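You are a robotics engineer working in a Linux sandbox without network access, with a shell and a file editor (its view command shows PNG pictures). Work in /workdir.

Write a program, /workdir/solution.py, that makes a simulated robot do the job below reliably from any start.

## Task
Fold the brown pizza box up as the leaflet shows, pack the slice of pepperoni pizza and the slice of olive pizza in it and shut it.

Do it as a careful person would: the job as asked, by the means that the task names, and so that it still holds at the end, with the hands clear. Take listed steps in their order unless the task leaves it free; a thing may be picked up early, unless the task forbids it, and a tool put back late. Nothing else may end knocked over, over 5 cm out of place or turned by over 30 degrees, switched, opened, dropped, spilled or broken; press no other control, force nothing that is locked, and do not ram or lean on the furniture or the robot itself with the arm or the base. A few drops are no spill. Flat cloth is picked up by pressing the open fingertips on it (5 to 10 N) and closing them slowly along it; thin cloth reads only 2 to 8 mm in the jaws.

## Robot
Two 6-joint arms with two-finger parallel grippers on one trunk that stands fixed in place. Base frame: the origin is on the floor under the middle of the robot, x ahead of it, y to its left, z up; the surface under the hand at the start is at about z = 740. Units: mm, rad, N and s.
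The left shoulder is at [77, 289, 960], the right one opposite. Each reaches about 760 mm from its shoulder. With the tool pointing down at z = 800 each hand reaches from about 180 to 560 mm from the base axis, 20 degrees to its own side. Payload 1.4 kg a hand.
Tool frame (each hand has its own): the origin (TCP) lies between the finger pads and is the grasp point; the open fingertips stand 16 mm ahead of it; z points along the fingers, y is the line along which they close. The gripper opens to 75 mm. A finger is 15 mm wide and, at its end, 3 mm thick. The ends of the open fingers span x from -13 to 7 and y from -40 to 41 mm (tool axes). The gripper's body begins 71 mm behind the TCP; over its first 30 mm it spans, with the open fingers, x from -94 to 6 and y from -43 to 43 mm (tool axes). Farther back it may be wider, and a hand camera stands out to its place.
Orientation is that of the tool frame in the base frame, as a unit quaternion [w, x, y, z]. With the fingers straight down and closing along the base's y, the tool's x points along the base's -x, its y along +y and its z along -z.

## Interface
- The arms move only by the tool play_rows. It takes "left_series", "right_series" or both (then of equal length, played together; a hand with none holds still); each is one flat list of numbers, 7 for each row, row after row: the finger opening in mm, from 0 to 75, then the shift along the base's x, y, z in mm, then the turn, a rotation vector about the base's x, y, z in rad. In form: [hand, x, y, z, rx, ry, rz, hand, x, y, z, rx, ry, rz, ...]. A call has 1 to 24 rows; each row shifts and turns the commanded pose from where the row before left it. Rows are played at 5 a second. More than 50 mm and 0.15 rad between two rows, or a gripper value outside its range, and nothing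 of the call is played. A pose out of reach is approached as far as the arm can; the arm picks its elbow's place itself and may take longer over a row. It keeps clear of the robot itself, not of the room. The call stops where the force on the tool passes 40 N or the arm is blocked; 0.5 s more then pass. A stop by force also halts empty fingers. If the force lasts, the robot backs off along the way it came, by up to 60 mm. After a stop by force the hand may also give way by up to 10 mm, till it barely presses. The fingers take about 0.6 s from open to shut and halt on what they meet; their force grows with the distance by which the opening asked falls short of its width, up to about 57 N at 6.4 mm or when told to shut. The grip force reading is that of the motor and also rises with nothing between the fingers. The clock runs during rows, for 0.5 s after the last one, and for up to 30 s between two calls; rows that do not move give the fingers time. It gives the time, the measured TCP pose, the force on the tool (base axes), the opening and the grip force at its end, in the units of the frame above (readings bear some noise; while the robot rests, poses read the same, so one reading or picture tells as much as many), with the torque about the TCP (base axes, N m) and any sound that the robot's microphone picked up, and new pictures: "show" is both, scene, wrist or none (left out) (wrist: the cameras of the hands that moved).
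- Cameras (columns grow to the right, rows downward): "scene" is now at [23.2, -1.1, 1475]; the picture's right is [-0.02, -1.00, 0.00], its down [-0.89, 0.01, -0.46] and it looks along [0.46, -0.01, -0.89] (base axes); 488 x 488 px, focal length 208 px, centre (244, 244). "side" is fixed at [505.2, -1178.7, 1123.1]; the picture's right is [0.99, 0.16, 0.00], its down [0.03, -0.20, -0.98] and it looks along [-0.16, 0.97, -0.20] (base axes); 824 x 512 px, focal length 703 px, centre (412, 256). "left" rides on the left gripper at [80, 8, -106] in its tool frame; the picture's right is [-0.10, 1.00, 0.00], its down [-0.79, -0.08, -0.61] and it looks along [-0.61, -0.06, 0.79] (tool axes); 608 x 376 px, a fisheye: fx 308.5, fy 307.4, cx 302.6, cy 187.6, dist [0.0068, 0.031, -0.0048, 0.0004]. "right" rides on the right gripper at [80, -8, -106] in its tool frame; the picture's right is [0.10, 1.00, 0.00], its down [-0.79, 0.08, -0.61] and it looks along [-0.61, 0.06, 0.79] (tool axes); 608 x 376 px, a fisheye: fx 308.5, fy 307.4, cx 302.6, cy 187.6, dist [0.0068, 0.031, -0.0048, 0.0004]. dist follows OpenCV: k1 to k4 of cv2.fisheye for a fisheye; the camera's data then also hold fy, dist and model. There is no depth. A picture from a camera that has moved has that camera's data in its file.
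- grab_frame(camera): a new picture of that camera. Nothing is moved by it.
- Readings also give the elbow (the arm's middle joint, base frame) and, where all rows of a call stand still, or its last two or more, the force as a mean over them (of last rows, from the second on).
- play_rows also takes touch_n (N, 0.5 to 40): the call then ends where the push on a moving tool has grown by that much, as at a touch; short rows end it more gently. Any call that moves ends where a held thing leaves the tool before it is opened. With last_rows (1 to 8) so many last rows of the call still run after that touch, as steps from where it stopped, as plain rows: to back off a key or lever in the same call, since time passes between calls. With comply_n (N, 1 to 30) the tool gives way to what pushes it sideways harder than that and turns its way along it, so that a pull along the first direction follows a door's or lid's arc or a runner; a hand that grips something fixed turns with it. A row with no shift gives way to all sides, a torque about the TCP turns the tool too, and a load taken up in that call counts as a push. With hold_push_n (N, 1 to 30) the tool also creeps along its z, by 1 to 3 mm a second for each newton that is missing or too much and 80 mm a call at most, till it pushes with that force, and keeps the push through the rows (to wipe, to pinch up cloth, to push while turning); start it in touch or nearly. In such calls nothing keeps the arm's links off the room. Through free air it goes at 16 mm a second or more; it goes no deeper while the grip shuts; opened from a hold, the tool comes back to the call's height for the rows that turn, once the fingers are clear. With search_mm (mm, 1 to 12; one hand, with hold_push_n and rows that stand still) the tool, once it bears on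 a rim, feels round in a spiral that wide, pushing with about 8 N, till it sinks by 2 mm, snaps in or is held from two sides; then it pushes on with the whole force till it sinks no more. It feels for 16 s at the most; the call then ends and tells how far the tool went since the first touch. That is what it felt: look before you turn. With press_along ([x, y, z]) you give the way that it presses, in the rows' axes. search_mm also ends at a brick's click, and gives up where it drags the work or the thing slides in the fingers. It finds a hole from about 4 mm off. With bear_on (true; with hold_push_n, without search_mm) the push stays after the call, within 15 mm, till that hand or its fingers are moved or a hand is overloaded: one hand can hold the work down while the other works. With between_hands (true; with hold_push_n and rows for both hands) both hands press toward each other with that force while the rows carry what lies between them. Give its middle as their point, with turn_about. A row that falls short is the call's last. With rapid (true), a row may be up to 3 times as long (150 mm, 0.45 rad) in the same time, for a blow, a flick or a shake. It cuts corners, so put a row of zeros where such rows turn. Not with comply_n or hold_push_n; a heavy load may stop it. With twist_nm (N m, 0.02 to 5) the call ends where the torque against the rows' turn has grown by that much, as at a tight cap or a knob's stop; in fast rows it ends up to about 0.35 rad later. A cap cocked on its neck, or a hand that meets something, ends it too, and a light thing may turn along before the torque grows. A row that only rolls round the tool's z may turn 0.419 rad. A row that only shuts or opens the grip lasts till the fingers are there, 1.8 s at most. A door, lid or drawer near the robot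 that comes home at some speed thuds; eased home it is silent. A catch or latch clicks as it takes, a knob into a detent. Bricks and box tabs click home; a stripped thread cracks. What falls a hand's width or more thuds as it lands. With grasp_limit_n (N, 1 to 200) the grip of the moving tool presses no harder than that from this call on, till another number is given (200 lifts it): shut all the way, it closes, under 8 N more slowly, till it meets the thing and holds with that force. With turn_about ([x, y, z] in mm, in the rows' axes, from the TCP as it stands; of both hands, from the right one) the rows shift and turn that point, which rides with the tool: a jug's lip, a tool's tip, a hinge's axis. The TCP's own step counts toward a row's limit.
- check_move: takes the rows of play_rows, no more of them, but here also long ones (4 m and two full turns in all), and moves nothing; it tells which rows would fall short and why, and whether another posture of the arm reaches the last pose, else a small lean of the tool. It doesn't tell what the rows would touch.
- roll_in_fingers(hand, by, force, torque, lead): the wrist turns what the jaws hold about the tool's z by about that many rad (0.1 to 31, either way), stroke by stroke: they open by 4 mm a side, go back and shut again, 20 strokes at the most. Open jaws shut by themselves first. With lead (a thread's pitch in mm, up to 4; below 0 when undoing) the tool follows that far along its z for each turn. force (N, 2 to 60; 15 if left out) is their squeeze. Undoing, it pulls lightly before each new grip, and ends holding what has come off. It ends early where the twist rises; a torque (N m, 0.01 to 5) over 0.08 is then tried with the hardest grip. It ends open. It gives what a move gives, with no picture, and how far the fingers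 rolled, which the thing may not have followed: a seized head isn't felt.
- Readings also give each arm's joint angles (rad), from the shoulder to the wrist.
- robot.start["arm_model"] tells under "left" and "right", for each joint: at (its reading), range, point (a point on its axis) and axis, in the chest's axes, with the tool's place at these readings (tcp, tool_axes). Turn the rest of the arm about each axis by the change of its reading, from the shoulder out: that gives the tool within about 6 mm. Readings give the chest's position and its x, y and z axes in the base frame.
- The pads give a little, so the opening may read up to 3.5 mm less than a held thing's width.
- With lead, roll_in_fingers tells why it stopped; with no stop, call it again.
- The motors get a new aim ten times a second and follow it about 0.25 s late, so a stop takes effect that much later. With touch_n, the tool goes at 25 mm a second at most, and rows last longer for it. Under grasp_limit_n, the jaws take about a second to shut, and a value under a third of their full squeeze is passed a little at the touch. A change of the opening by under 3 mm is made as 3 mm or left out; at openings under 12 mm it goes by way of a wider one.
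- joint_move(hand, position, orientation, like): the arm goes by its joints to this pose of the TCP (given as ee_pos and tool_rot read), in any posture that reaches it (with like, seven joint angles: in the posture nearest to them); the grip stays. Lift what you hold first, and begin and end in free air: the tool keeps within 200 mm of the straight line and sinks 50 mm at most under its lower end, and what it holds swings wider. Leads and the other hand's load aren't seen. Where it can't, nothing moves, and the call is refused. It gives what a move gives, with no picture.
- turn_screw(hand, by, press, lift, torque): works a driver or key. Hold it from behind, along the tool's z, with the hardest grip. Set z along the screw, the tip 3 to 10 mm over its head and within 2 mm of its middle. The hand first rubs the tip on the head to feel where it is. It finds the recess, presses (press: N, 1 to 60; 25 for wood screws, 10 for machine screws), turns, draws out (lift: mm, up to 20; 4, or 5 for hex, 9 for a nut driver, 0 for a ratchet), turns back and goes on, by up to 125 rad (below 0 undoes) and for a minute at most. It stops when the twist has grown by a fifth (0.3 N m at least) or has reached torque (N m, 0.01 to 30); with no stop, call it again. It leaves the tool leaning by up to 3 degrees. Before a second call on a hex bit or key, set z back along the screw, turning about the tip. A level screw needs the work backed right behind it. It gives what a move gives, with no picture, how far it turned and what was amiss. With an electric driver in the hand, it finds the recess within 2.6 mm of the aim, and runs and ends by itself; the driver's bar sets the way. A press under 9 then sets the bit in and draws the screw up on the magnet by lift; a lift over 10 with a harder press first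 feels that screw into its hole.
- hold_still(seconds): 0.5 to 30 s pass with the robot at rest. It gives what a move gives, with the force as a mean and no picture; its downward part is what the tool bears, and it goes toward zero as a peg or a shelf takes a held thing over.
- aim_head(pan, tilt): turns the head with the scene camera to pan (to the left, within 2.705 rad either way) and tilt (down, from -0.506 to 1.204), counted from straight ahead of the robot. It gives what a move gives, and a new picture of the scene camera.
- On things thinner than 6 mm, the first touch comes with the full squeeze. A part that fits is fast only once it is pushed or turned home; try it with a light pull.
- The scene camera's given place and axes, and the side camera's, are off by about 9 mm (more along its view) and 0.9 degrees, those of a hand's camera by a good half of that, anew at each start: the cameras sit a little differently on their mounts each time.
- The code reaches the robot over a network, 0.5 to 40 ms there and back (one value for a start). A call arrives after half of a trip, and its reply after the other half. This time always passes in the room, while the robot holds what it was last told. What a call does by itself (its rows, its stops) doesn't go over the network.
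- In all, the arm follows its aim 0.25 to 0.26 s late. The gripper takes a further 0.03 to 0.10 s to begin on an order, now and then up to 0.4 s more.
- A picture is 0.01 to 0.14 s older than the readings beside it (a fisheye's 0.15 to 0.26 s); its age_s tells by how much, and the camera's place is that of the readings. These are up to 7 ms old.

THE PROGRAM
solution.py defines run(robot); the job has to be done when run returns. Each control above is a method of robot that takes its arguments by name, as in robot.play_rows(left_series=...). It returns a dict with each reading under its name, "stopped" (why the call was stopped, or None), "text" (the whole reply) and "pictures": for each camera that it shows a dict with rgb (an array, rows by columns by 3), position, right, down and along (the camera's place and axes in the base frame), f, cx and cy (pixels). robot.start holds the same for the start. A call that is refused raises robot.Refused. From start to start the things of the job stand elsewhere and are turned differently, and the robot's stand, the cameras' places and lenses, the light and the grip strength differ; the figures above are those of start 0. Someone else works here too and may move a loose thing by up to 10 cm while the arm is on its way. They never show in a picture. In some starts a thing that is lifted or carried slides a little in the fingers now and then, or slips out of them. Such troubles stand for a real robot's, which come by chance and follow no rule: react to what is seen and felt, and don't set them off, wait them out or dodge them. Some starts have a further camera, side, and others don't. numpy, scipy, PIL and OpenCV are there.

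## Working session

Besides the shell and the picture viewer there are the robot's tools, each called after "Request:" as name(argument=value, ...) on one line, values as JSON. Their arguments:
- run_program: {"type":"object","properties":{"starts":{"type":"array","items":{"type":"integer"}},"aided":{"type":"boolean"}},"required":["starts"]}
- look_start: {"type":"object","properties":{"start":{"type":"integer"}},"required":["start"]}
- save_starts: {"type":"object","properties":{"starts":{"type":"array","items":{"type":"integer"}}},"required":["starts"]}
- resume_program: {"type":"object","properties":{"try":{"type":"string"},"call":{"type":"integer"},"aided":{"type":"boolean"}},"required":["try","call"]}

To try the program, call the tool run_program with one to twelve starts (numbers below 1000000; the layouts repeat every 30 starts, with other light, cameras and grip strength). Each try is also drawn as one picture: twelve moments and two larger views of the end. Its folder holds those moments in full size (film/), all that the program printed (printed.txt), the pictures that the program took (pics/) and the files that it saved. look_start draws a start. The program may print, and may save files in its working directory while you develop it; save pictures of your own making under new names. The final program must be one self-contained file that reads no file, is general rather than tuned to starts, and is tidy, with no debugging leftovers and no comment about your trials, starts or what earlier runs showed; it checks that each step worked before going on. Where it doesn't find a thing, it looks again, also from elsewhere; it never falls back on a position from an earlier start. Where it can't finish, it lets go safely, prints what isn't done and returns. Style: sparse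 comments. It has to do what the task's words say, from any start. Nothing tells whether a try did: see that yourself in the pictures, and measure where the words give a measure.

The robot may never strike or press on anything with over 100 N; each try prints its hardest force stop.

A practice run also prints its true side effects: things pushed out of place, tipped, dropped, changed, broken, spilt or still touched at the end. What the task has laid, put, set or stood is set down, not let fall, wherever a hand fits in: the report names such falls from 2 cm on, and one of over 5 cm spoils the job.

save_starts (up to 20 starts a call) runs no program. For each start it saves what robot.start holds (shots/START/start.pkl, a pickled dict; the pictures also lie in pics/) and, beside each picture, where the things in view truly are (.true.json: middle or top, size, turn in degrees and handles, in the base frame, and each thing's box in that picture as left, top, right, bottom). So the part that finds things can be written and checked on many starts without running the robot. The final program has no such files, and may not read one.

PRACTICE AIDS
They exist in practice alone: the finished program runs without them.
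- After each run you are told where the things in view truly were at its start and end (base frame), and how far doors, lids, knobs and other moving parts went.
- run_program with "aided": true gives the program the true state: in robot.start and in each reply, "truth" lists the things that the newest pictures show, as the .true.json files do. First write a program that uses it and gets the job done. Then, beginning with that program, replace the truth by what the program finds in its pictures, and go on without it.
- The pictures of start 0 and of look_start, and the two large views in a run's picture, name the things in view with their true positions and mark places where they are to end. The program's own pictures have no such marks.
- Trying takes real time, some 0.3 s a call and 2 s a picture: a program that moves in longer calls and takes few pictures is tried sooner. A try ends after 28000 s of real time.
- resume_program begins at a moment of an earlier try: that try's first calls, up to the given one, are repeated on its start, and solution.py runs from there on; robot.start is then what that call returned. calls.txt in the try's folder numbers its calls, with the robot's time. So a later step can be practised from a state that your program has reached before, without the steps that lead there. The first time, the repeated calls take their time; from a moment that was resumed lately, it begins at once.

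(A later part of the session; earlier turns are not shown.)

```bash
cd /workdir && cat src/e_moves.py
```

```text
class Pose:
    """Fingertips, tool axes and opening in some frame, and the force and torque to press with."""

    def __init__(self, p, r, opening=0.0, force=(0, 0, 0), torque=(0, 0, 0)):
        self.p, self.r, self.opening, self.push = p, r, opening, vec(*force, *torque)

    def off(self, shift, opening=None):
        return Pose(self.p + shift, self.r, self.opening if opening is None else opening)

    def at(self, place):
        r = turn(Z, place[2])
        return Pose(vec(*place[:2], TABLE + CARD / 2) + r @ self.p, r @ self.r, self.opening,
                    r @ self.push[:3], r @ self.push[3:])


def upward(angle, sign=1):
    return vec(0, sign * np.cos(rad(angle)), np.sin(rad(angle)))


def along_folds(sign, lengths, angles):
    """A point on the outer face of the front (-1) or back (1) row of panels, and the way it folds."""
    sums = np.cumsum(angles)
    normal = upward(sums[-1] + 90, sign)
    point = sum(length * upward(angle, sign) for length, angle in zip(lengths, sums))
    return sign * 91.5 * Y + point - normal * CARD / 2, normal


def on_inner(front, top, inner, reach):
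    return along_folds(-1, (48.2, 6.8, reach), (front, top, inner))


def on_lid(back, lid, reach):
    return along_folds(1, (48.2, reach), (back, lid))


def on_flap(lid, flap, reach):
    return along_folds(1, (48.2, 173.1, reach), (90, lid, flap))


class Creaser:
    """One finger pins the card beside a crease while the other raises the panel beyond it."""

    def __init__(self, hinge, along, flip, pitch):
        _, point, self.out, _ = PANELS[hinge]
        self.axis, self.pitch = cross(self.out, Z), pitch
        self.point = point + along * self.axis + (6 * abs(np.sin(rad(pitch))) - CARD / 2) * Z
        self.heading = deg(np.arctan2(self.axis[1], self.axis[0])) + flip
        self.cost = abs(pitch) + abs(along) / 20

    @classmethod
    def ways(cls, hinge):
        return [cls(hinge, *way) for way in grid((-30, 0, 30), (0, 180), (-10, 0, 10, 20))]

    def pose(self, lean, width, back, height=CARD, opening=None, press=0, roll=0, pull=0, share=1):
        r = attitude(self.heading, self.out * lean, self.pitch)
        half = r[:, 1] * np.sign(r[:, 1] @ self.out) * (width / 2 + 1.25)
        return Pose(self.point - back * self.out + height * Z + half, r,
                    width if opening is None else opening, -press * Z - pull * self.out,
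                    cross(half * share, press * Z) + roll * self.axis)

    def views(self):
        """From straight above, a low fold looks like none; it shows better from beyond its edge."""
        return [Viewer(self.pose(0, 75, back, 75), back / 8) for back in (-20, 0, 22, 60)]

    def keys(self):
        return [self.pose(5.5, 75, 22, 75), self.pose(5.5, 75, 22, press=18, share=0),
                self.pose(-33, 62, 20, press=23, roll=270, pull=3),
                self.pose(-33, 50, 46, press=23, roll=250, pull=3),
                self.pose(-25, 28, 46, press=23, roll=-60, pull=3)]


class Sweeper:
    """The shut fingertips swing an ear in; only their very end touches it, low down."""

    EDGES = unit(grid((0, -0.88), (-0.25, 0.25), [-1]))

    def __init__(self, hinge, side_frame, heading, twist, lean):
        self.hinge, self.frame = hinge, side_frame
        self.heading, self.twist, self.lean = heading, twist, lean
        self.path = [self.pose(angle) for angle in np.linspace(-12, EAR_FOLD, 5)]
        self.cost = np.mean([deg(np.arccos(-pose.r[2, 2])) for pose in self.path]) / 3 + abs(twist) / 60

    @classmethod
    def ways(cls, hinge, folds):
        frame = panel_frames(None, folds)[PANELS[hinge][0]]
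        return [cls(hinge, frame, *way, lean) for way in grid(range(0, 360, 30), range(-90, 91, 45))
                for lean in ((0, 0), (0, 16), (0, -16), (0, -32), (-18, 0))]

    def pose(self, angle, force=1.4):
        _, point, out, _ = PANELS[self.hinge]
        (p, r), axis = self.frame, cross(out, Z)
        ear = r @ turn(axis, rad(angle))
        tool = attitude(self.heading + self.twist * angle / EAR_FOLD, self.lean)
        ahead = unit(r @ turn(axis, rad(max(angle, 15)))[:, 2] * vec(1, 1, 0))
        for _ in range(2):
            edge = max(self.EDGES @ tool.T, key=ahead.dot)
            over = np.arcsin(edge @ ahead) + rad(np.interp(angle, [45, 120], [3, -8]))
            tool = turn(unit(cross(ahead, edge)), max(0, over)) @ tool
        behind = CARD / 2 + np.abs(ear[:, 2] @ tool) @ vec(6, 2.5, 0)
        tip = p + r @ vec(99.5 * self.hinge[1], point[1], 0) + 46 * ear @ out - behind * ear[:, 2]
        return Pose(tip, tool, force=force * ear[:, 2])

    def hover(self, angle):
        return self.pose(angle).off(vec(16 * self.hinge[1], 0, 70))

    def keys(self):
        return [self.hover(-12), *self.path]


class Presser:
    """The shut fingertips press on one spot."""

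    LEANS = [(0, 0)] + [size * turn(Z, rad(angle))[:2, 0] for size in (18, 36)
                        for angle in range(0, 360, 45)]

    def __init__(self, spot, heading, lean, cost):
        self.spot, self.r, self.cost = spot, attitude(heading, lean), cost + norm(lean) / 12

    @classmethod
    def ways(cls, spots, best):
        return [cls(vec(*spot, 2), heading, lean, norm(spot - best[:2]) / 60)
                for spot in spots for heading in range(0, 360, 60) for lean in cls.LEANS]

    def clears_walls(self):
        hull = self.spot + (FINGER[:, None] * grid([1], (1, -1), (0.7, 1))).reshape(-1, 3) @ self.r.T
        return np.abs(hull[hull[:, 2] < 56, :2]).max() < 76

    def pose(self, height=0, force=0):
        return Pose(self.spot + height * Z, self.r, force=-force * Z)

    def keys(self):
        return [self.pose(0, 20)]


class Pincher:
    """Grips a side wall, or the doubled front wall, from above."""

    def __init__(self, wall, along, flip, lean):
        self.wall, self.along, self.flip, self.lean = wall, along, flip, lean
        self.cost = abs(lean) / 10

    @classmethod
    def ways(cls, walls):
        return [cls(wall, *way) for wall in walls
                for way in grid((-35, 0, 35), (0, 180), (-30, -15, 0, 15, 30))]

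    def pose(self, height, opening=0.0, force=(0, 0, 0), wall=None, aside=0):
        wall = wall or self.wall
        _, point, out, _ = PANELS[wall]
        axis = np.abs(cross(out, Z))
        p = point + axis * self.along + out * (aside - 3.4 * (wall == "front")) + height * Z
        return Pose(p, attitude(90 * axis[1] + self.flip, axis * self.lean), opening, force)

    def keys(self):
        return [self.pose(72, 45), self.pose(14)]


class SideHolder(Pincher):
    """Holds first one side wall, then the other, upright while the front wall is rolled."""

    @classmethod
    def ways(cls):
        ways = [cls(("side", -1), *way) for way in grid((22, 30, 38, 45, 55), (0, 180), (5, 15, 25, 33, 40))]
        for way in ways:
            way.cost = abs(way.lean - 15) / 10 + abs(way.along - 40) / 20
        return [way for way in ways if way.along + way.lean < (72 if way.flip else 40)]

    def keys(self):
        press, far = (0, -3, -20), ("side", 1)
        return [self.pose(28), *[self.pose(4, 0, press)] * 3, self.pose(72, 45),
                self.pose(72, 45, wall=far), *[self.pose(4, 0, press, far)] * 3]


class Hoister(Pincher):
    """Lifts the lid by a wing, so near to its crease that only the back wall's crease gives."""

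    @classmethod
    def ways(cls, wings):
        ways = []
        for wing, along, lean, top, last in product(wings, (-40, -20), (0, 20), (58, 66, 74), (25, 40)):
            ways.append(cls(wing, along, 180, lean))
            ways[-1].top, ways[-1].last, ways[-1].cost = top, last, along / 12 - top / 4
        return ways

    def raised(self, angle, force=0):
        spin, crease = turn(X, rad(angle)), PANELS["back"][1]
        r = attitude(270, (0, np.interp(angle, [0, self.top], [self.lean, self.last]) - angle))
        return Pose(crease + spin @ (self.pose(22).p - crease) + 8 * r[:, 2], r, force=force * spin[:, 2])

    def keys(self):
        return [self.pose(72, 45), *(self.raised(share * self.top, 3) for share in (0, 0.5, 1, 1))]


class Crosswise:
    """A hand whose jaws open along the box, so that its pads lie along the cross creases."""

    OFFSETS, PITCHES, USUAL = (-40, -20, 0, 20), (0, 10, 20, 30), (0, 0)

    def __init__(self, offset, flip, pitch):
        self.offset, self.flip, self.pitch = offset, flip, -pitch if flip else pitch
        self.cost = abs(offset - self.USUAL[0]) / 15 + abs(pitch - self.USUAL[1]) / 5 + flip / 60

    @classmethod
    def ways(cls):
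        return [cls(*way) for way in grid(cls.OFFSETS, (0, 180), cls.PITCHES)]

    def pose(self, point, lean, width=0.0, finger=0, force=(0, 0, 0)):
        """The front (-1) or the back (1) fingertip at a point."""
        half = finger * width / 2 * upward(-lean)
        p = point + self.offset * X - half + 6 * abs(np.sin(rad(self.pitch))) * upward(90 - lean)
        return Pose(p, attitude(self.flip, (0, lean), self.pitch), width, force, cross(half, Z * force[2]))


class Roller(Crosswise):
    """Raises the front wall and rolls the inner wall over the ears."""

    OFFSETS, PITCHES, USUAL = (-42, -22, 0, 20), (5, 15, 22, 29, 36), (-22, 15)

    @property
    def tab(self):
        return 2.7 * (abs(self.offset) > 30)

    def under(self, y, z, force=(0, 0, 0)):
        return self.pose(vec(0, y - self.tab, z), -36, force=force)

    def raising(self, angle):
        edge, normal = on_inner(angle, 8, 7, 44.5 + self.tab)
        return self.pose(edge - 12.5 * upward(max(angle + 15, 63), -1) - 2.5 * Y,
                         np.interp(angle, [10, 60], [-36, -30]),
                         force=2.3 * normal + np.interp(angle, [10, 50], [2, 0]) * Y)

    def rolling(self, top, inner, reach, lean, force, width=None, front=90.5):
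        point, normal = on_inner(front, top, inner, reach)
        jaws = upward(-lean)
        point = point - 2.5 * jaws * (normal @ jaws > 0) - 1.5 * upward(90 - lean)
        width = width or max((point[1] + 92.9) / jaws[1], 8.4)
        return self.pose(point, lean, width, 1, normal * force if np.isscalar(force) else force)

    def bent(self, inner=16, out=0):
        """Drawn outward, the ridge creases further although the ears hold the inner wall up."""
        pose = self.rolling(46, inner, 32, -38, (0, -out, -7))
        pose.p += out * vec(0, -18, -9)
        return pose

    def rolled(self, angle):
        top = min(angle - 13, 97)
        return self.rolling(top, angle - top, np.interp(angle, [60, 100], [32, 39]),
                            np.interp(angle, [60, 100, 160], [-38, -30, 3]),
                            vec(0, 6, -4) + np.interp(angle, [100, 160], [0, 1]) * vec(0, -3, 2))

    def squeezing(self, lean, opening):
        return self.pose(vec(0, -92.9 + max(opening, 9) / 2, 14), lean, opening, force=(0, 1, -1))

    def keys(self):
        return [self.under(-208, 6), self.raising(50), self.raising(90), *[self.bent()] * 3,
                self.rolled(110), self.rolled(160), self.rolled(160).off(60 * Z, 35)]


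class Latcher:
    """The shut fingertips lie across the ridge of the front wall and press on it."""

    def __init__(self, along, heading, lean):
        self.along, self.r = along, attitude(heading, (-lean, 0))
        self.cost = abs(along) / 15 + abs(heading % 180 - 90) / 15 + lean / 5

    @classmethod
    def ways(cls):
        return [cls(*way) for way in grid((-30, 0, 30), (50, 90, 130, 230, 270, 310), (0, 12, 24))]

    def ridge(self, height, force=0):
        return Pose(vec(self.along, -86.5, 51.5 + height), self.r, force=-force * Z)

    def keys(self):
        return [self.ridge(30), self.ridge(0, 22)]


class Lowerer(Crosswise):
    """The shut fingers lift the end of the lid, bring it over, and then back the box up."""

    OFFSETS, PITCHES = (-40, -20, 0, 20, 40), (-15, 0, 10, 20, 30)

    def raising(self, back, lid=6):
        edge, normal = on_lid(back, lid, 173)
        depth = np.interp(back, [30, 70], [14, 30])
        return self.pose(edge - depth * upward(max(back + lid, 62)) + 2.5 * Y,
                         np.interp(back, [30, 90], [35, 24]), force=1.2 * normal)

    def lowering(self, lid):
        point, normal = on_lid(90, lid, np.interp(lid, [6, 40], [143, 105]))
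        return self.pose(point + 2.5 * Y, np.interp(lid, [6, 40], [24, 35]), force=2 * normal)

    def backing(self, force=0):
        return self.pose(vec(0, 95.5, 41), 35, force=-force * Y)

    def keys(self):
        return [self.raising(8).off(60 * upward(55)), self.raising(90), self.lowering(30),
                *[self.lowering(60)] * 2, *[self.backing(4)] * 3]


class Tucker(Crosswise):
    """Holds the front wall's ridge, tucks the flap in behind it and presses the lid down."""

    USUAL = 0, 5

    def holding(self):
        return self.pose(vec(0, -88, 49.6), -50, 9, 1, (0, 3.5, -18))

    def tucking(self, lid, flap, force):
        point, normal = on_flap(lid, flap, 24)
        pose = self.pose(point, -30, 34, -1)
        return Pose(pose.p, pose.r, 34, force * normal)

    def pressing(self, height, force=0):
        return self.pose(vec(0, -65, 49.6 + height), -15, force=-force * Z)

    def keys(self):
        return [*[self.holding()] * 4, self.tucking(57, 55, 0).off(vec(0, 0, 30)),
                self.tucking(64, 80, 2.5), self.tucking(79, 101, 4), self.pressing(0, 6)]


class Server:
    """Takes a slice by its cut sides, next to its centre of weight, and lays it in the box."""

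    def __init__(self, flip, pitch, lean, berth=None, cost=0):
        self.grip, self.berth = (flip, pitch, lean), berth
        self.r = attitude(flip - 90, (lean, 0), pitch)
        low = 3 + 5 * abs(np.sin(rad(pitch))) + 18 * abs(np.sin(rad(lean)))
        self.p = vec(0, 5 + pitch / 6 if flip else 11 - pitch / 6, low - CARD / 2)
        self.cost = cost or pitch ** 2 / 100 + lean ** 2 / 14 + flip / 120

    @classmethod
    def ways(cls):
        return [cls(*way) for way in grid((0, 180), range(-16, 41, 8), range(-12, 13, 4))]

    def pose(self, floor, opening, place=(0, 0, 0)):
        """In the frame in which the slice has that place."""
        spin = turn(Z, place[2])
        return Pose(vec(*place[:2], floor) + spin @ self.p, spin @ self.r, opening)

    def hover(self, floor):
        return self.pose(floor + 12, 70).off(-55 * self.r[:, 2])

    def slip(self, by):
        self.p, self.r = (self.p - by * vec(1, 1, 0)) @ turn(Z, by[2]), turn(Z, -by[2]) @ self.r

    def keys(self):
        if self.berth is None:
            return [self.hover(BOARD[2]), self.pose(BOARD[2], 70), self.pose(85, 70)]
        return [self.pose(floor, 56, self.berth) for floor in (CARD, 85)]


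class Raker:
    """The parted fingertips draw a far slice nearer, along -x."""

    def __init__(self, start, end, lean, cost):
        self.start, self.end, self.r, self.cost = start, end, attitude(0, lean), cost

    @classmethod
    def ways(cls, edge, pull):
        return [cls(edge + gap, edge + 7 - pull, size * turn(Z, rad(angle))[:2, 0], size / 4 - gap)
                for gap, size, angle in grid((22, 26, 30), range(9, 52, 3), range(150, 211, 15))]

    def pose(self, x, height=0):
        return Pose(vec(x, 0, BOARD[2] + 2 + np.abs(self.r[2, :2]) @ vec(6, 12) + height), self.r, 24)

    def keys(self):
        return [self.pose(x, height) for x in (self.start, self.end) for height in (0, 52)]


class Dragger:
    """The open fingertips press on the flat blank and slide it."""

    def __init__(self, spot, heading, pitch):
        self.spot, self.r, self.cost = spot, attitude(heading, pitch=pitch), pitch / 8

    @classmethod
    def ways(cls):
        return [cls(vec(*spot, 0), *way) for spot in grid((-35, 0, 35), (-35, 35))
                for way in grid(range(0, 360, 45), (0, 15, 30))]

    def pose(self, height, force=(0, 0, 0)):
        return Pose(self.spot + height * Z, self.r, 75, force)

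    def keys(self):
        return [self.pose(72), self.pose(2, -8 * Z)]


class Viewer:
    """The hand's camera looks down at a spot."""

    def __init__(self, pose, cost):
        self.pose, self.cost = pose, cost

    @classmethod
    def ways(cls, spot, distances):
        tools = [(attitude(heading, lean), norm(lean) / 8)
                 for heading in range(0, 360, 30) for lean in Presser.LEANS]
        return [cls(Pose(spot + r @ vec(0.42 * far - 28, 0, -far), r, 75), cost + far / 40)
                for r, cost in tools for far in distances if r[2] @ vec(0.4, 0, -0.92) > 0.7]

    def keys(self):
        return [self.pose]
```

```bash
cd /workdir && cat src/f_plan.py src/d_rig.py
```

```text
def worth(margin):
    """How good it is to have so many millimetres to spare."""
    return np.where(margin > -5, -np.maximum(20 - margin, 0) ** 2 / 16, -np.inf)


def stacked(ways):
    """The key poses of several ways as arrays: ways by keys."""
    keys = [way.keys() for way in ways]
    return [np.array([[getattr(pose, name) for pose in row] for row in keys], float)
            for name in ("p", "r", "opening", "push")]


def spun(places):
    return Rotation.from_rotvec(places[:, 2:] * Z).as_matrix()


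class Planner:
    """Chooses which hand does what, in which way, and where the box has to lie for it."""

    def __init__(self, rig):
        self.rig, self.caution = rig, 0

    def margins(self, arm, keys, places, cards=()):
        """The room that each way leaves at each place, and its planned and told joint angles."""
        p, r, opening, push = keys
        spin = spun(places)[:, None, None]
        origin = np.c_[places[:, :2], np.full(len(places), TABLE + CARD / 2)][:, None, None]
        p = origin + (spin @ p[..., None])[..., 0]
        q, room = arm.solve(p, spin @ r)
        edge, outward = self.rig.edge
        on_table = np.where(push[..., 2] < -3, (edge - p) @ outward - opening / 2, 1e3)
        margin, told = np.minimum(room * 150, on_table).min(-1), q.copy()
        at, way = np.nonzero(margin > -5)
        if len(at):
            chain, radii, spin, tips = arm.chain, Chain.RADII, spin[at, 0], 0 if cards else 4
            push = (push[way].reshape(len(at), -1, 2, 3) @ spin.swapaxes(-1, -2)).reshape(len(at), -1, 6)
            aims = told[at, way] = q[at, way] + chain.torques(q[at, way], push) / STIFFNESS
            true = arm.balls(q[at, way], opening[way])
            margin[at, way] = np.minimum(margin[at, way], np.min([
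                (np.minimum(aims - chain.low, chain.high - aims).min(-1) - 0.04) * 150,
                gap(chain.balls(aims, opening[way])[..., :-6, :], radii[:-6], TRUNK) - 10 - self.caution / 2,
                (gap(true[..., tips:, :], radii[tips:], self.rig.things) - 3) * 1.5,
                gap(true[..., 4:, :], radii[4:], [TOP]) * 3,
                gap((true[..., 4:, :] - origin[at]) @ spin, radii[4:], cards) * 3], (0, 2)))
        return margin, q, told

    def footing(self, places):
        """How far the box keeps from other things and from the table's edge at each place."""
        frames = list(panel_frames(None, self.rig.box.folds).values())
        points = np.array([frames[i][0] + frames[i][1] @ spot
                           for i, spot in zip(SAMPLES[0][::3], SAMPLES[1][::3])])
        edge, outward = self.rig.edge
        room = [gap(placed(places, points), 0, self.rig.things) - 11,
                (edge - placed(places, np.zeros((1, 3)))[..., 0, :]) @ outward - 90]
        if (points[:, 2] > 20).any():
            room.append(placed(places, points[points[:, 2] > 20])[..., 0].min(-1) - 180)
        return np.min(room, 0)

    def pair(self, arms, keys, costs, found):
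        """The best two ways that keep clear of each other: their worth and numbers."""
        picks, true, told = [], [], []
        for arm, key, cost, (margin, q, aims) in zip(arms, keys, costs, found):
            order = np.argsort(cost - worth(margin))[:(margin > -5).sum()]
            pick = np.r_[order[:12], order[12::len(order) // 24 + 1]]
            picks.append(pick)
            true.append(arm.balls(q[pick], key[2][pick]))
            told.append(arm.chain.balls(aims[pick], key[2][pick]))
        apart = np.minimum(gap_between(told[0][:, None], told[1]) - 12 - self.caution,
                           gap_between(true[0][:, None], true[1]) - 4).min(-1)
        margin = np.minimum(apart, np.minimum.outer(found[0][0][picks[0]], found[1][0][picks[1]]))
        value = worth(margin) - np.add.outer(costs[0][picks[0]], costs[1][picks[1]])
        i, j = np.unravel_index(value.argmax(), value.shape)
        return value[i, j], (picks[0][i], picks[1][j])

    def choose(self, roles, walls=None, enough=-7, teams=None, moving=None):
        """The worth, arms and ways of a step, and the carry (or None) that has to come first."""
        rig, here = self.rig, self.rig.box.place
        teams = teams or [(rig.left, rig.right)[:len(roles)], (rig.right, rig.left)[:len(roles)]]
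        keys = [stacked(ways) for ways in roles]
        costs = [np.array([way.cost for way in ways]) for ways in roles]
        costs = [cost - cost.min() + rig.random.random(len(cost)) * self.caution / 3 for cost in costs]
        cards = card_blocks({name: frame for name, frame in panel_frames(None, rig.box.folds).items()
                             if moving not in carried_by(name)})
        best, hopeful = (-np.inf, None, None, None), []

        def consider(places, tolls):
            nonlocal best
            for arms in teams:
                found, bound = [], -tolls
                for arm, key, cost in zip(arms, keys, costs):
                    if bound.max() > best[0]:
                        found.append(self.margins(arm, key, places, cards))
                        bound = np.minimum(bound, (worth(found[-1][0]) - cost).max(1) - tolls)
                for i in np.argsort(-bound)[:10]:
                    if bound[i] <= best[0]:
                        break
                    hopeful.append(places[i])
                    if len(roles) == 1:
                        value, picks = bound[i], [(worth(found[0][0][i]) - costs[0]).argmax()]
                    else:
                        value, picks = self.pair(arms, keys, costs, [[v[i] for v in f] for f in found])
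                        value -= tolls[i]
                    if value > best[0]:
                        carry = self.carry(places[i], walls) if tolls[i] else None
                        if carry or not tolls[i]:
                            best = value, arms, [ways[k] for ways, k in zip(roles, picks)], carry

        def search(places, spread):
            places = places + rig.random.uniform(-1, 1, places.shape) * vec(*spread, 0.09 * bool(walls))
            places = places[self.footing(places) > 0]
            tolls = 5 + norm((places - here) * vec(1, 1, 150), axis=1) / 40
            for part in np.array_split(np.argsort(tolls), len(places) // 60 + 1):
                if len(part) and enough / 2 - tolls[part[0]] > best[0]:
                    consider(places[part], tolls[part])

        consider(here[None], np.zeros(1))
        if best[0] < enough and walls is not None:
            turns = rad(np.arange(-60, 61, 10)) + here[2] * (abs(here[2]) > 1) if walls else [here[2]]
            search(grid(np.arange(280, 560, 20), np.arange(-200, 420, 25), turns), (10, 12))
            if best[0] < 2 * enough - 8 and hopeful:
                search(np.resize(hopeful, (400, 3)), (15, 20))
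        return best

    def rate(self, arm, ways, place):
        """The worth of each way at one place, and its joint angles."""
        margin, q, _ = self.margins(arm, stacked(ways), place[None])
        return worth(margin[0]) - [way.cost for way in ways], q[0]

    def carry(self, goal, walls):
        """An arm, a grip on a wall and a row of places that slide the box to a goal."""
        here, share = self.rig.box.place, np.linspace(0, 1, 9)[:, None]
        bows = np.r_[np.zeros((1, 3)), self.rig.random.normal(0, 1, (30, 3)) * vec(40, 40, 0.15)]
        bows = bows[np.argsort(norm(bows * vec(1, 1, 150), axis=1))]
        paths = here + (goal - here) * share + bows[:, None] * np.sin(np.pi * share)
        room = self.footing(paths)
        ways = Pincher.ways(walls) if walls else Dragger.ways()
        keys, cost = stacked(ways), np.array([way.cost for way in ways])
        for path in paths[(room >= min(room[0, 0], 0) - 2).all(1)][:2]:
            marks = np.array([worth(self.margins(arm, keys, path[::2])[0].min(0)) - cost
                              for arm in self.rig.arms.values()])
            side, way = np.unravel_index(marks.argmax(), marks.shape)
            if marks.max() > -25:
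                return list(self.rig.arms.values())[side], ways[way], path
        return None
def attitude(heading, lean=(0, 0), pitch=0):
    """The tool pointing down; the wrist goes over by lean, and back from its heading by pitch."""
    over = rot_exp(rad(vec(-lean[1], lean[0], 0)))
    return over @ turn(Z, rad(heading)) @ DOWN @ turn(Y, -rad(pitch))


def block(p, r, low, high):
    low, high = vec(*low), vec(*high)
    return p + r @ (low + high) / 2, r, (high - low) / 2


def gap(balls, radii, blocks):
    """The least distance between each stack of balls and some blocks."""
    least = np.full(balls.shape[:-2], 1e3)
    for centre, r, half in blocks:
        d = np.abs((balls - centre) @ r) - half
        far = norm(np.maximum(d, 0), axis=-1) + np.minimum(d.max(-1), 0) - radii
        least = np.minimum(least, far.min(-1))
    return least


def gap_between(a, b):
    square = dot(a, a)[..., None] + dot(b, b)[..., None, :] - 2 * a @ b.swapaxes(-1, -2)
    return (np.sqrt(np.abs(square)) - Chain.RADII[:, None] - Chain.RADII).min((-1, -2))


def card_blocks(frames):
    return [block(p, r, PANELS[name][3].min(0) - 1.4 * Z, PANELS[name][3].max(0) + 1.4 * Z)
            for name, (p, r) in frames.items()]


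TRUNK = [block(np.zeros(3), np.eye(3), (-165, -435, 793), (165, 435, 860)),
         block(np.zeros(3), np.eye(3), (-100, -350, 860), (105, 350, 1500))]
TOP = block(np.zeros(3), np.eye(3), (0, -1e3, 0), (1e3, 1e3, TABLE))
SOFT = 4
PARKED = vec(-0.7, 0.05, 1.75, 1.34, 1.57, -0.7)
FINGER = np.vstack([grid((8, -8), (-2, 5), [2]), grid((8, -52), (-2, 24), [-48]),
                    grid((8, -94), (-2, 36), [-68])])


class Rig:
    """Both arms and the cameras."""

    def __init__(self, robot):
        self.robot = robot
        self.left, self.right = Arm(robot.start, "left"), Arm(robot.start, "right")
        self.arms = {"left": self.left, "right": self.right}
        self.box = Tracker(self.arms)
        self.things, self.edge, self.clicks = [], (np.zeros(3), -X), 0
        self.random = np.random.default_rng(1)

    def other(self, arm):
        return self.right if arm is self.left else self.left

    def room(self, arm, q):
        """How much more than the usual distance the arm keeps from everything."""
        other, true = self.other(arm), arm.balls(q)
        told = arm.chain.balls(q, arm.opening)
        return np.min([
            gap(told[..., :-6, :], Chain.RADII[:-6], TRUNK) - 22,
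            gap_between(told, other.chain.balls(other.last_aim(), other.opening)) - 35,
            gap_between(true, other.balls(other.q_plan)) - 25,
            gap(true, Chain.RADII, [TOP, *self.things, *card_blocks(self.box.frames())]) - 30],
            axis=0)

    def route(self, arm, goal):
        """Plan a clear way to some joint angles."""
        start, share = arm.q_plan, np.linspace(0, 1, 16)[:, None]
        ends = np.minimum(self.room(arm, np.array([start, goal])) - 3, 0)
        allowed = np.r_[ends[0] * (1 - share[:, 0]), ends[1] * share[:, 0]]
        for spread in (0.1, 0.25, 0.5, 0.8):
            stray = self.random.normal(0, spread, (120, 6)) * self.random.random((120, 1)) ** 0.5
            stray[0] = 0
            via = np.clip((start + goal) / 2 + stray, arm.chain.low + 0.25, arm.chain.high - 0.25)
            ways = np.concatenate([start + (via - start)[:, None] * share,
                                   via[:, None] + (goal - via)[:, None] * share], 1)
            clear = (self.room(arm, ways) >= allowed).all(1)
            if clear.any():
                best = via[np.where(clear, norm(stray, axis=1), np.inf).argmin()]
                for a, b in ((start, best), (best, goal)):
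                    count = int(np.abs(b - a).max() / 0.1) + 1
                    for t in np.arange(1, count + 1) / count:
                        arm.add(a + (b - a) * t)
                return
        raise Failed(f"there is no clear way for the {arm.side} arm")

    def play(self, **options):
        while any(arm.rows for arm in self.arms.values()):
            moving = {arm: list(arm.rows) for arm in self.arms.values() if arm.rows}
            count = min(24, max(len(rows) for rows in moving.values()))
            series = {arm.side + "_series": arm.series(count) for arm in moving}
            try:
                reply = self.read(self.robot.play_rows(**series, **options))
            except self.robot.Refused as refusal:
                reply = {"stopped": str(refusal)}
            if reply["stopped"] or any("out of reach" in key for key in reply):
                loose = re.search(r"row (\d+).*held thing left", reply["stopped"] or "")
                if not loose or any(arm.load for arm in moving):
                    for arm in self.arms.values():
                        self.take_up(arm)
                        arm.forget_plan()
                    raise Failed(reply["stopped"] or "an arm fell short")
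                for arm in self.arms.values():
                    rest = moving.get(arm, [])[int(loose[1]) - 1:] or [(arm.q_told, arm.opening)]
                    self.take_up(arm)
                    arm.resume(rest)

    def take_up(self, arm):
        """After a stop, tell the arm the pose that it has, so that its aim is known again."""
        arm.q_told = np.clip(arm.q, arm.chain.low + 0.03, arm.chain.high - 0.03)
        p, r = arm.told = arm.chain.pose(arm.q_told)
        with suppress(self.robot.Refused):
            self.read(self.robot.joint_move(
                hand=arm.side, position=(p - TIP * r[:, 2]).tolist(), like=np.insert(arm.q, 2, 0).tolist(),
                orientation=np.roll(Rotation.from_matrix(r).as_quat(), 1).tolist()))

    def read(self, reply):
        for arm in self.arms.values():
            arm.read(reply)
        self.clicks += str(reply.get("heard")).count("click")
        return reply

    def settle(self, arm, within=1.5):
        self.play()
        for _ in range(3):
            if norm(arm.lag()) < within:
                break
            arm.trim()
            arm.wait(1)
            self.play()

    def insist(self, *arms):
        """Push a little harder where the card holds the fingers back."""
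        self.play()
        for _ in range(2):
            if max(norm(arm.lag()) for arm in arms) < 3:
                break
            for arm in arms:
                force = np.clip(arm.push[:3] + arm.lag() * vec(0.17, 0.17, 0.35), -7, 7)
                arm.line(push=np.r_[force, arm.push[3:]])
                arm.wait(1)
            self.play()

    def clench(self, arm, force=200):
        """Shut the fingers till they meet something or each other."""
        for _ in range(8):
            before = arm.width
            arm.grip(0, 4)
            self.play(grasp_limit_n=force)
            if arm.width < 3.5 or abs(arm.width - before) < 1:
                break

    def move(self, arm, pose, place=None, **pace):
        pose = pose.at(self.box.place if place is None else place)
        arm.line(pose.p, pose.r, pose.opening, pose.push, **pace)

    def visit(self, arm, pose, place=None):
        pose = pose.at(self.box.place if place is None else place)
        goal, room = arm.solve(pose.p, pose.r)
        if room < -0.25:
            raise Failed(f"a pose is out of the {arm.side} arm's reach")
        arm.push, arm.opening = np.zeros(6), pose.opening
        self.play()
        self.route(arm, goal)
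        self.play(grasp_limit_n=SOFT if arm.load else 200)

    def park(self, arm):
        if np.abs(arm.q_plan - PARKED).max() > 0.02:
            arm.push = np.zeros(6)
            self.route(arm, PARKED)
            self.play()

    def picture(self, camera):
        """A new picture, in which the robot's own parts are marked."""
        view = self.box.aim(View(self.robot.grab_frame(camera=camera)["pictures"][camera], camera))
        around = unit(grid(*[(-1, 0, 1)] * 3))
        if camera == "scene":
            view.paint(view.free, TRUNK[0][0] + np.sign(around) * (TRUNK[0][2] + vec(8, 8, -20)) - 20 * Z, 0)
        for arm in self.arms.values():
            p, r = arm.pose()
            for side in (1, -1):
                view.paint(view.free, p + (FINGER + arm.width / 2 * Y) * vec(1, side, 1) @ r.T, 0)
            view.paint(view.free, p + grid((8, -45, -96), (-68, 0, 68), (-68, -90)) @ r.T, 0)
            if arm.side != camera:
                balls = arm.balls(arm.q)[:, None] + around * (Chain.RADII[:, None, None] + 4)
                upper = arm.chain.frames(arm.q)[2][1:3, None] + 48 * around
                for part in (balls[8:13], balls[12:15], balls[[12, 15, 16, 17]], balls[17:23], upper):
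                    view.paint(view.free, part.reshape(-1, 3), 0)
        return view
```

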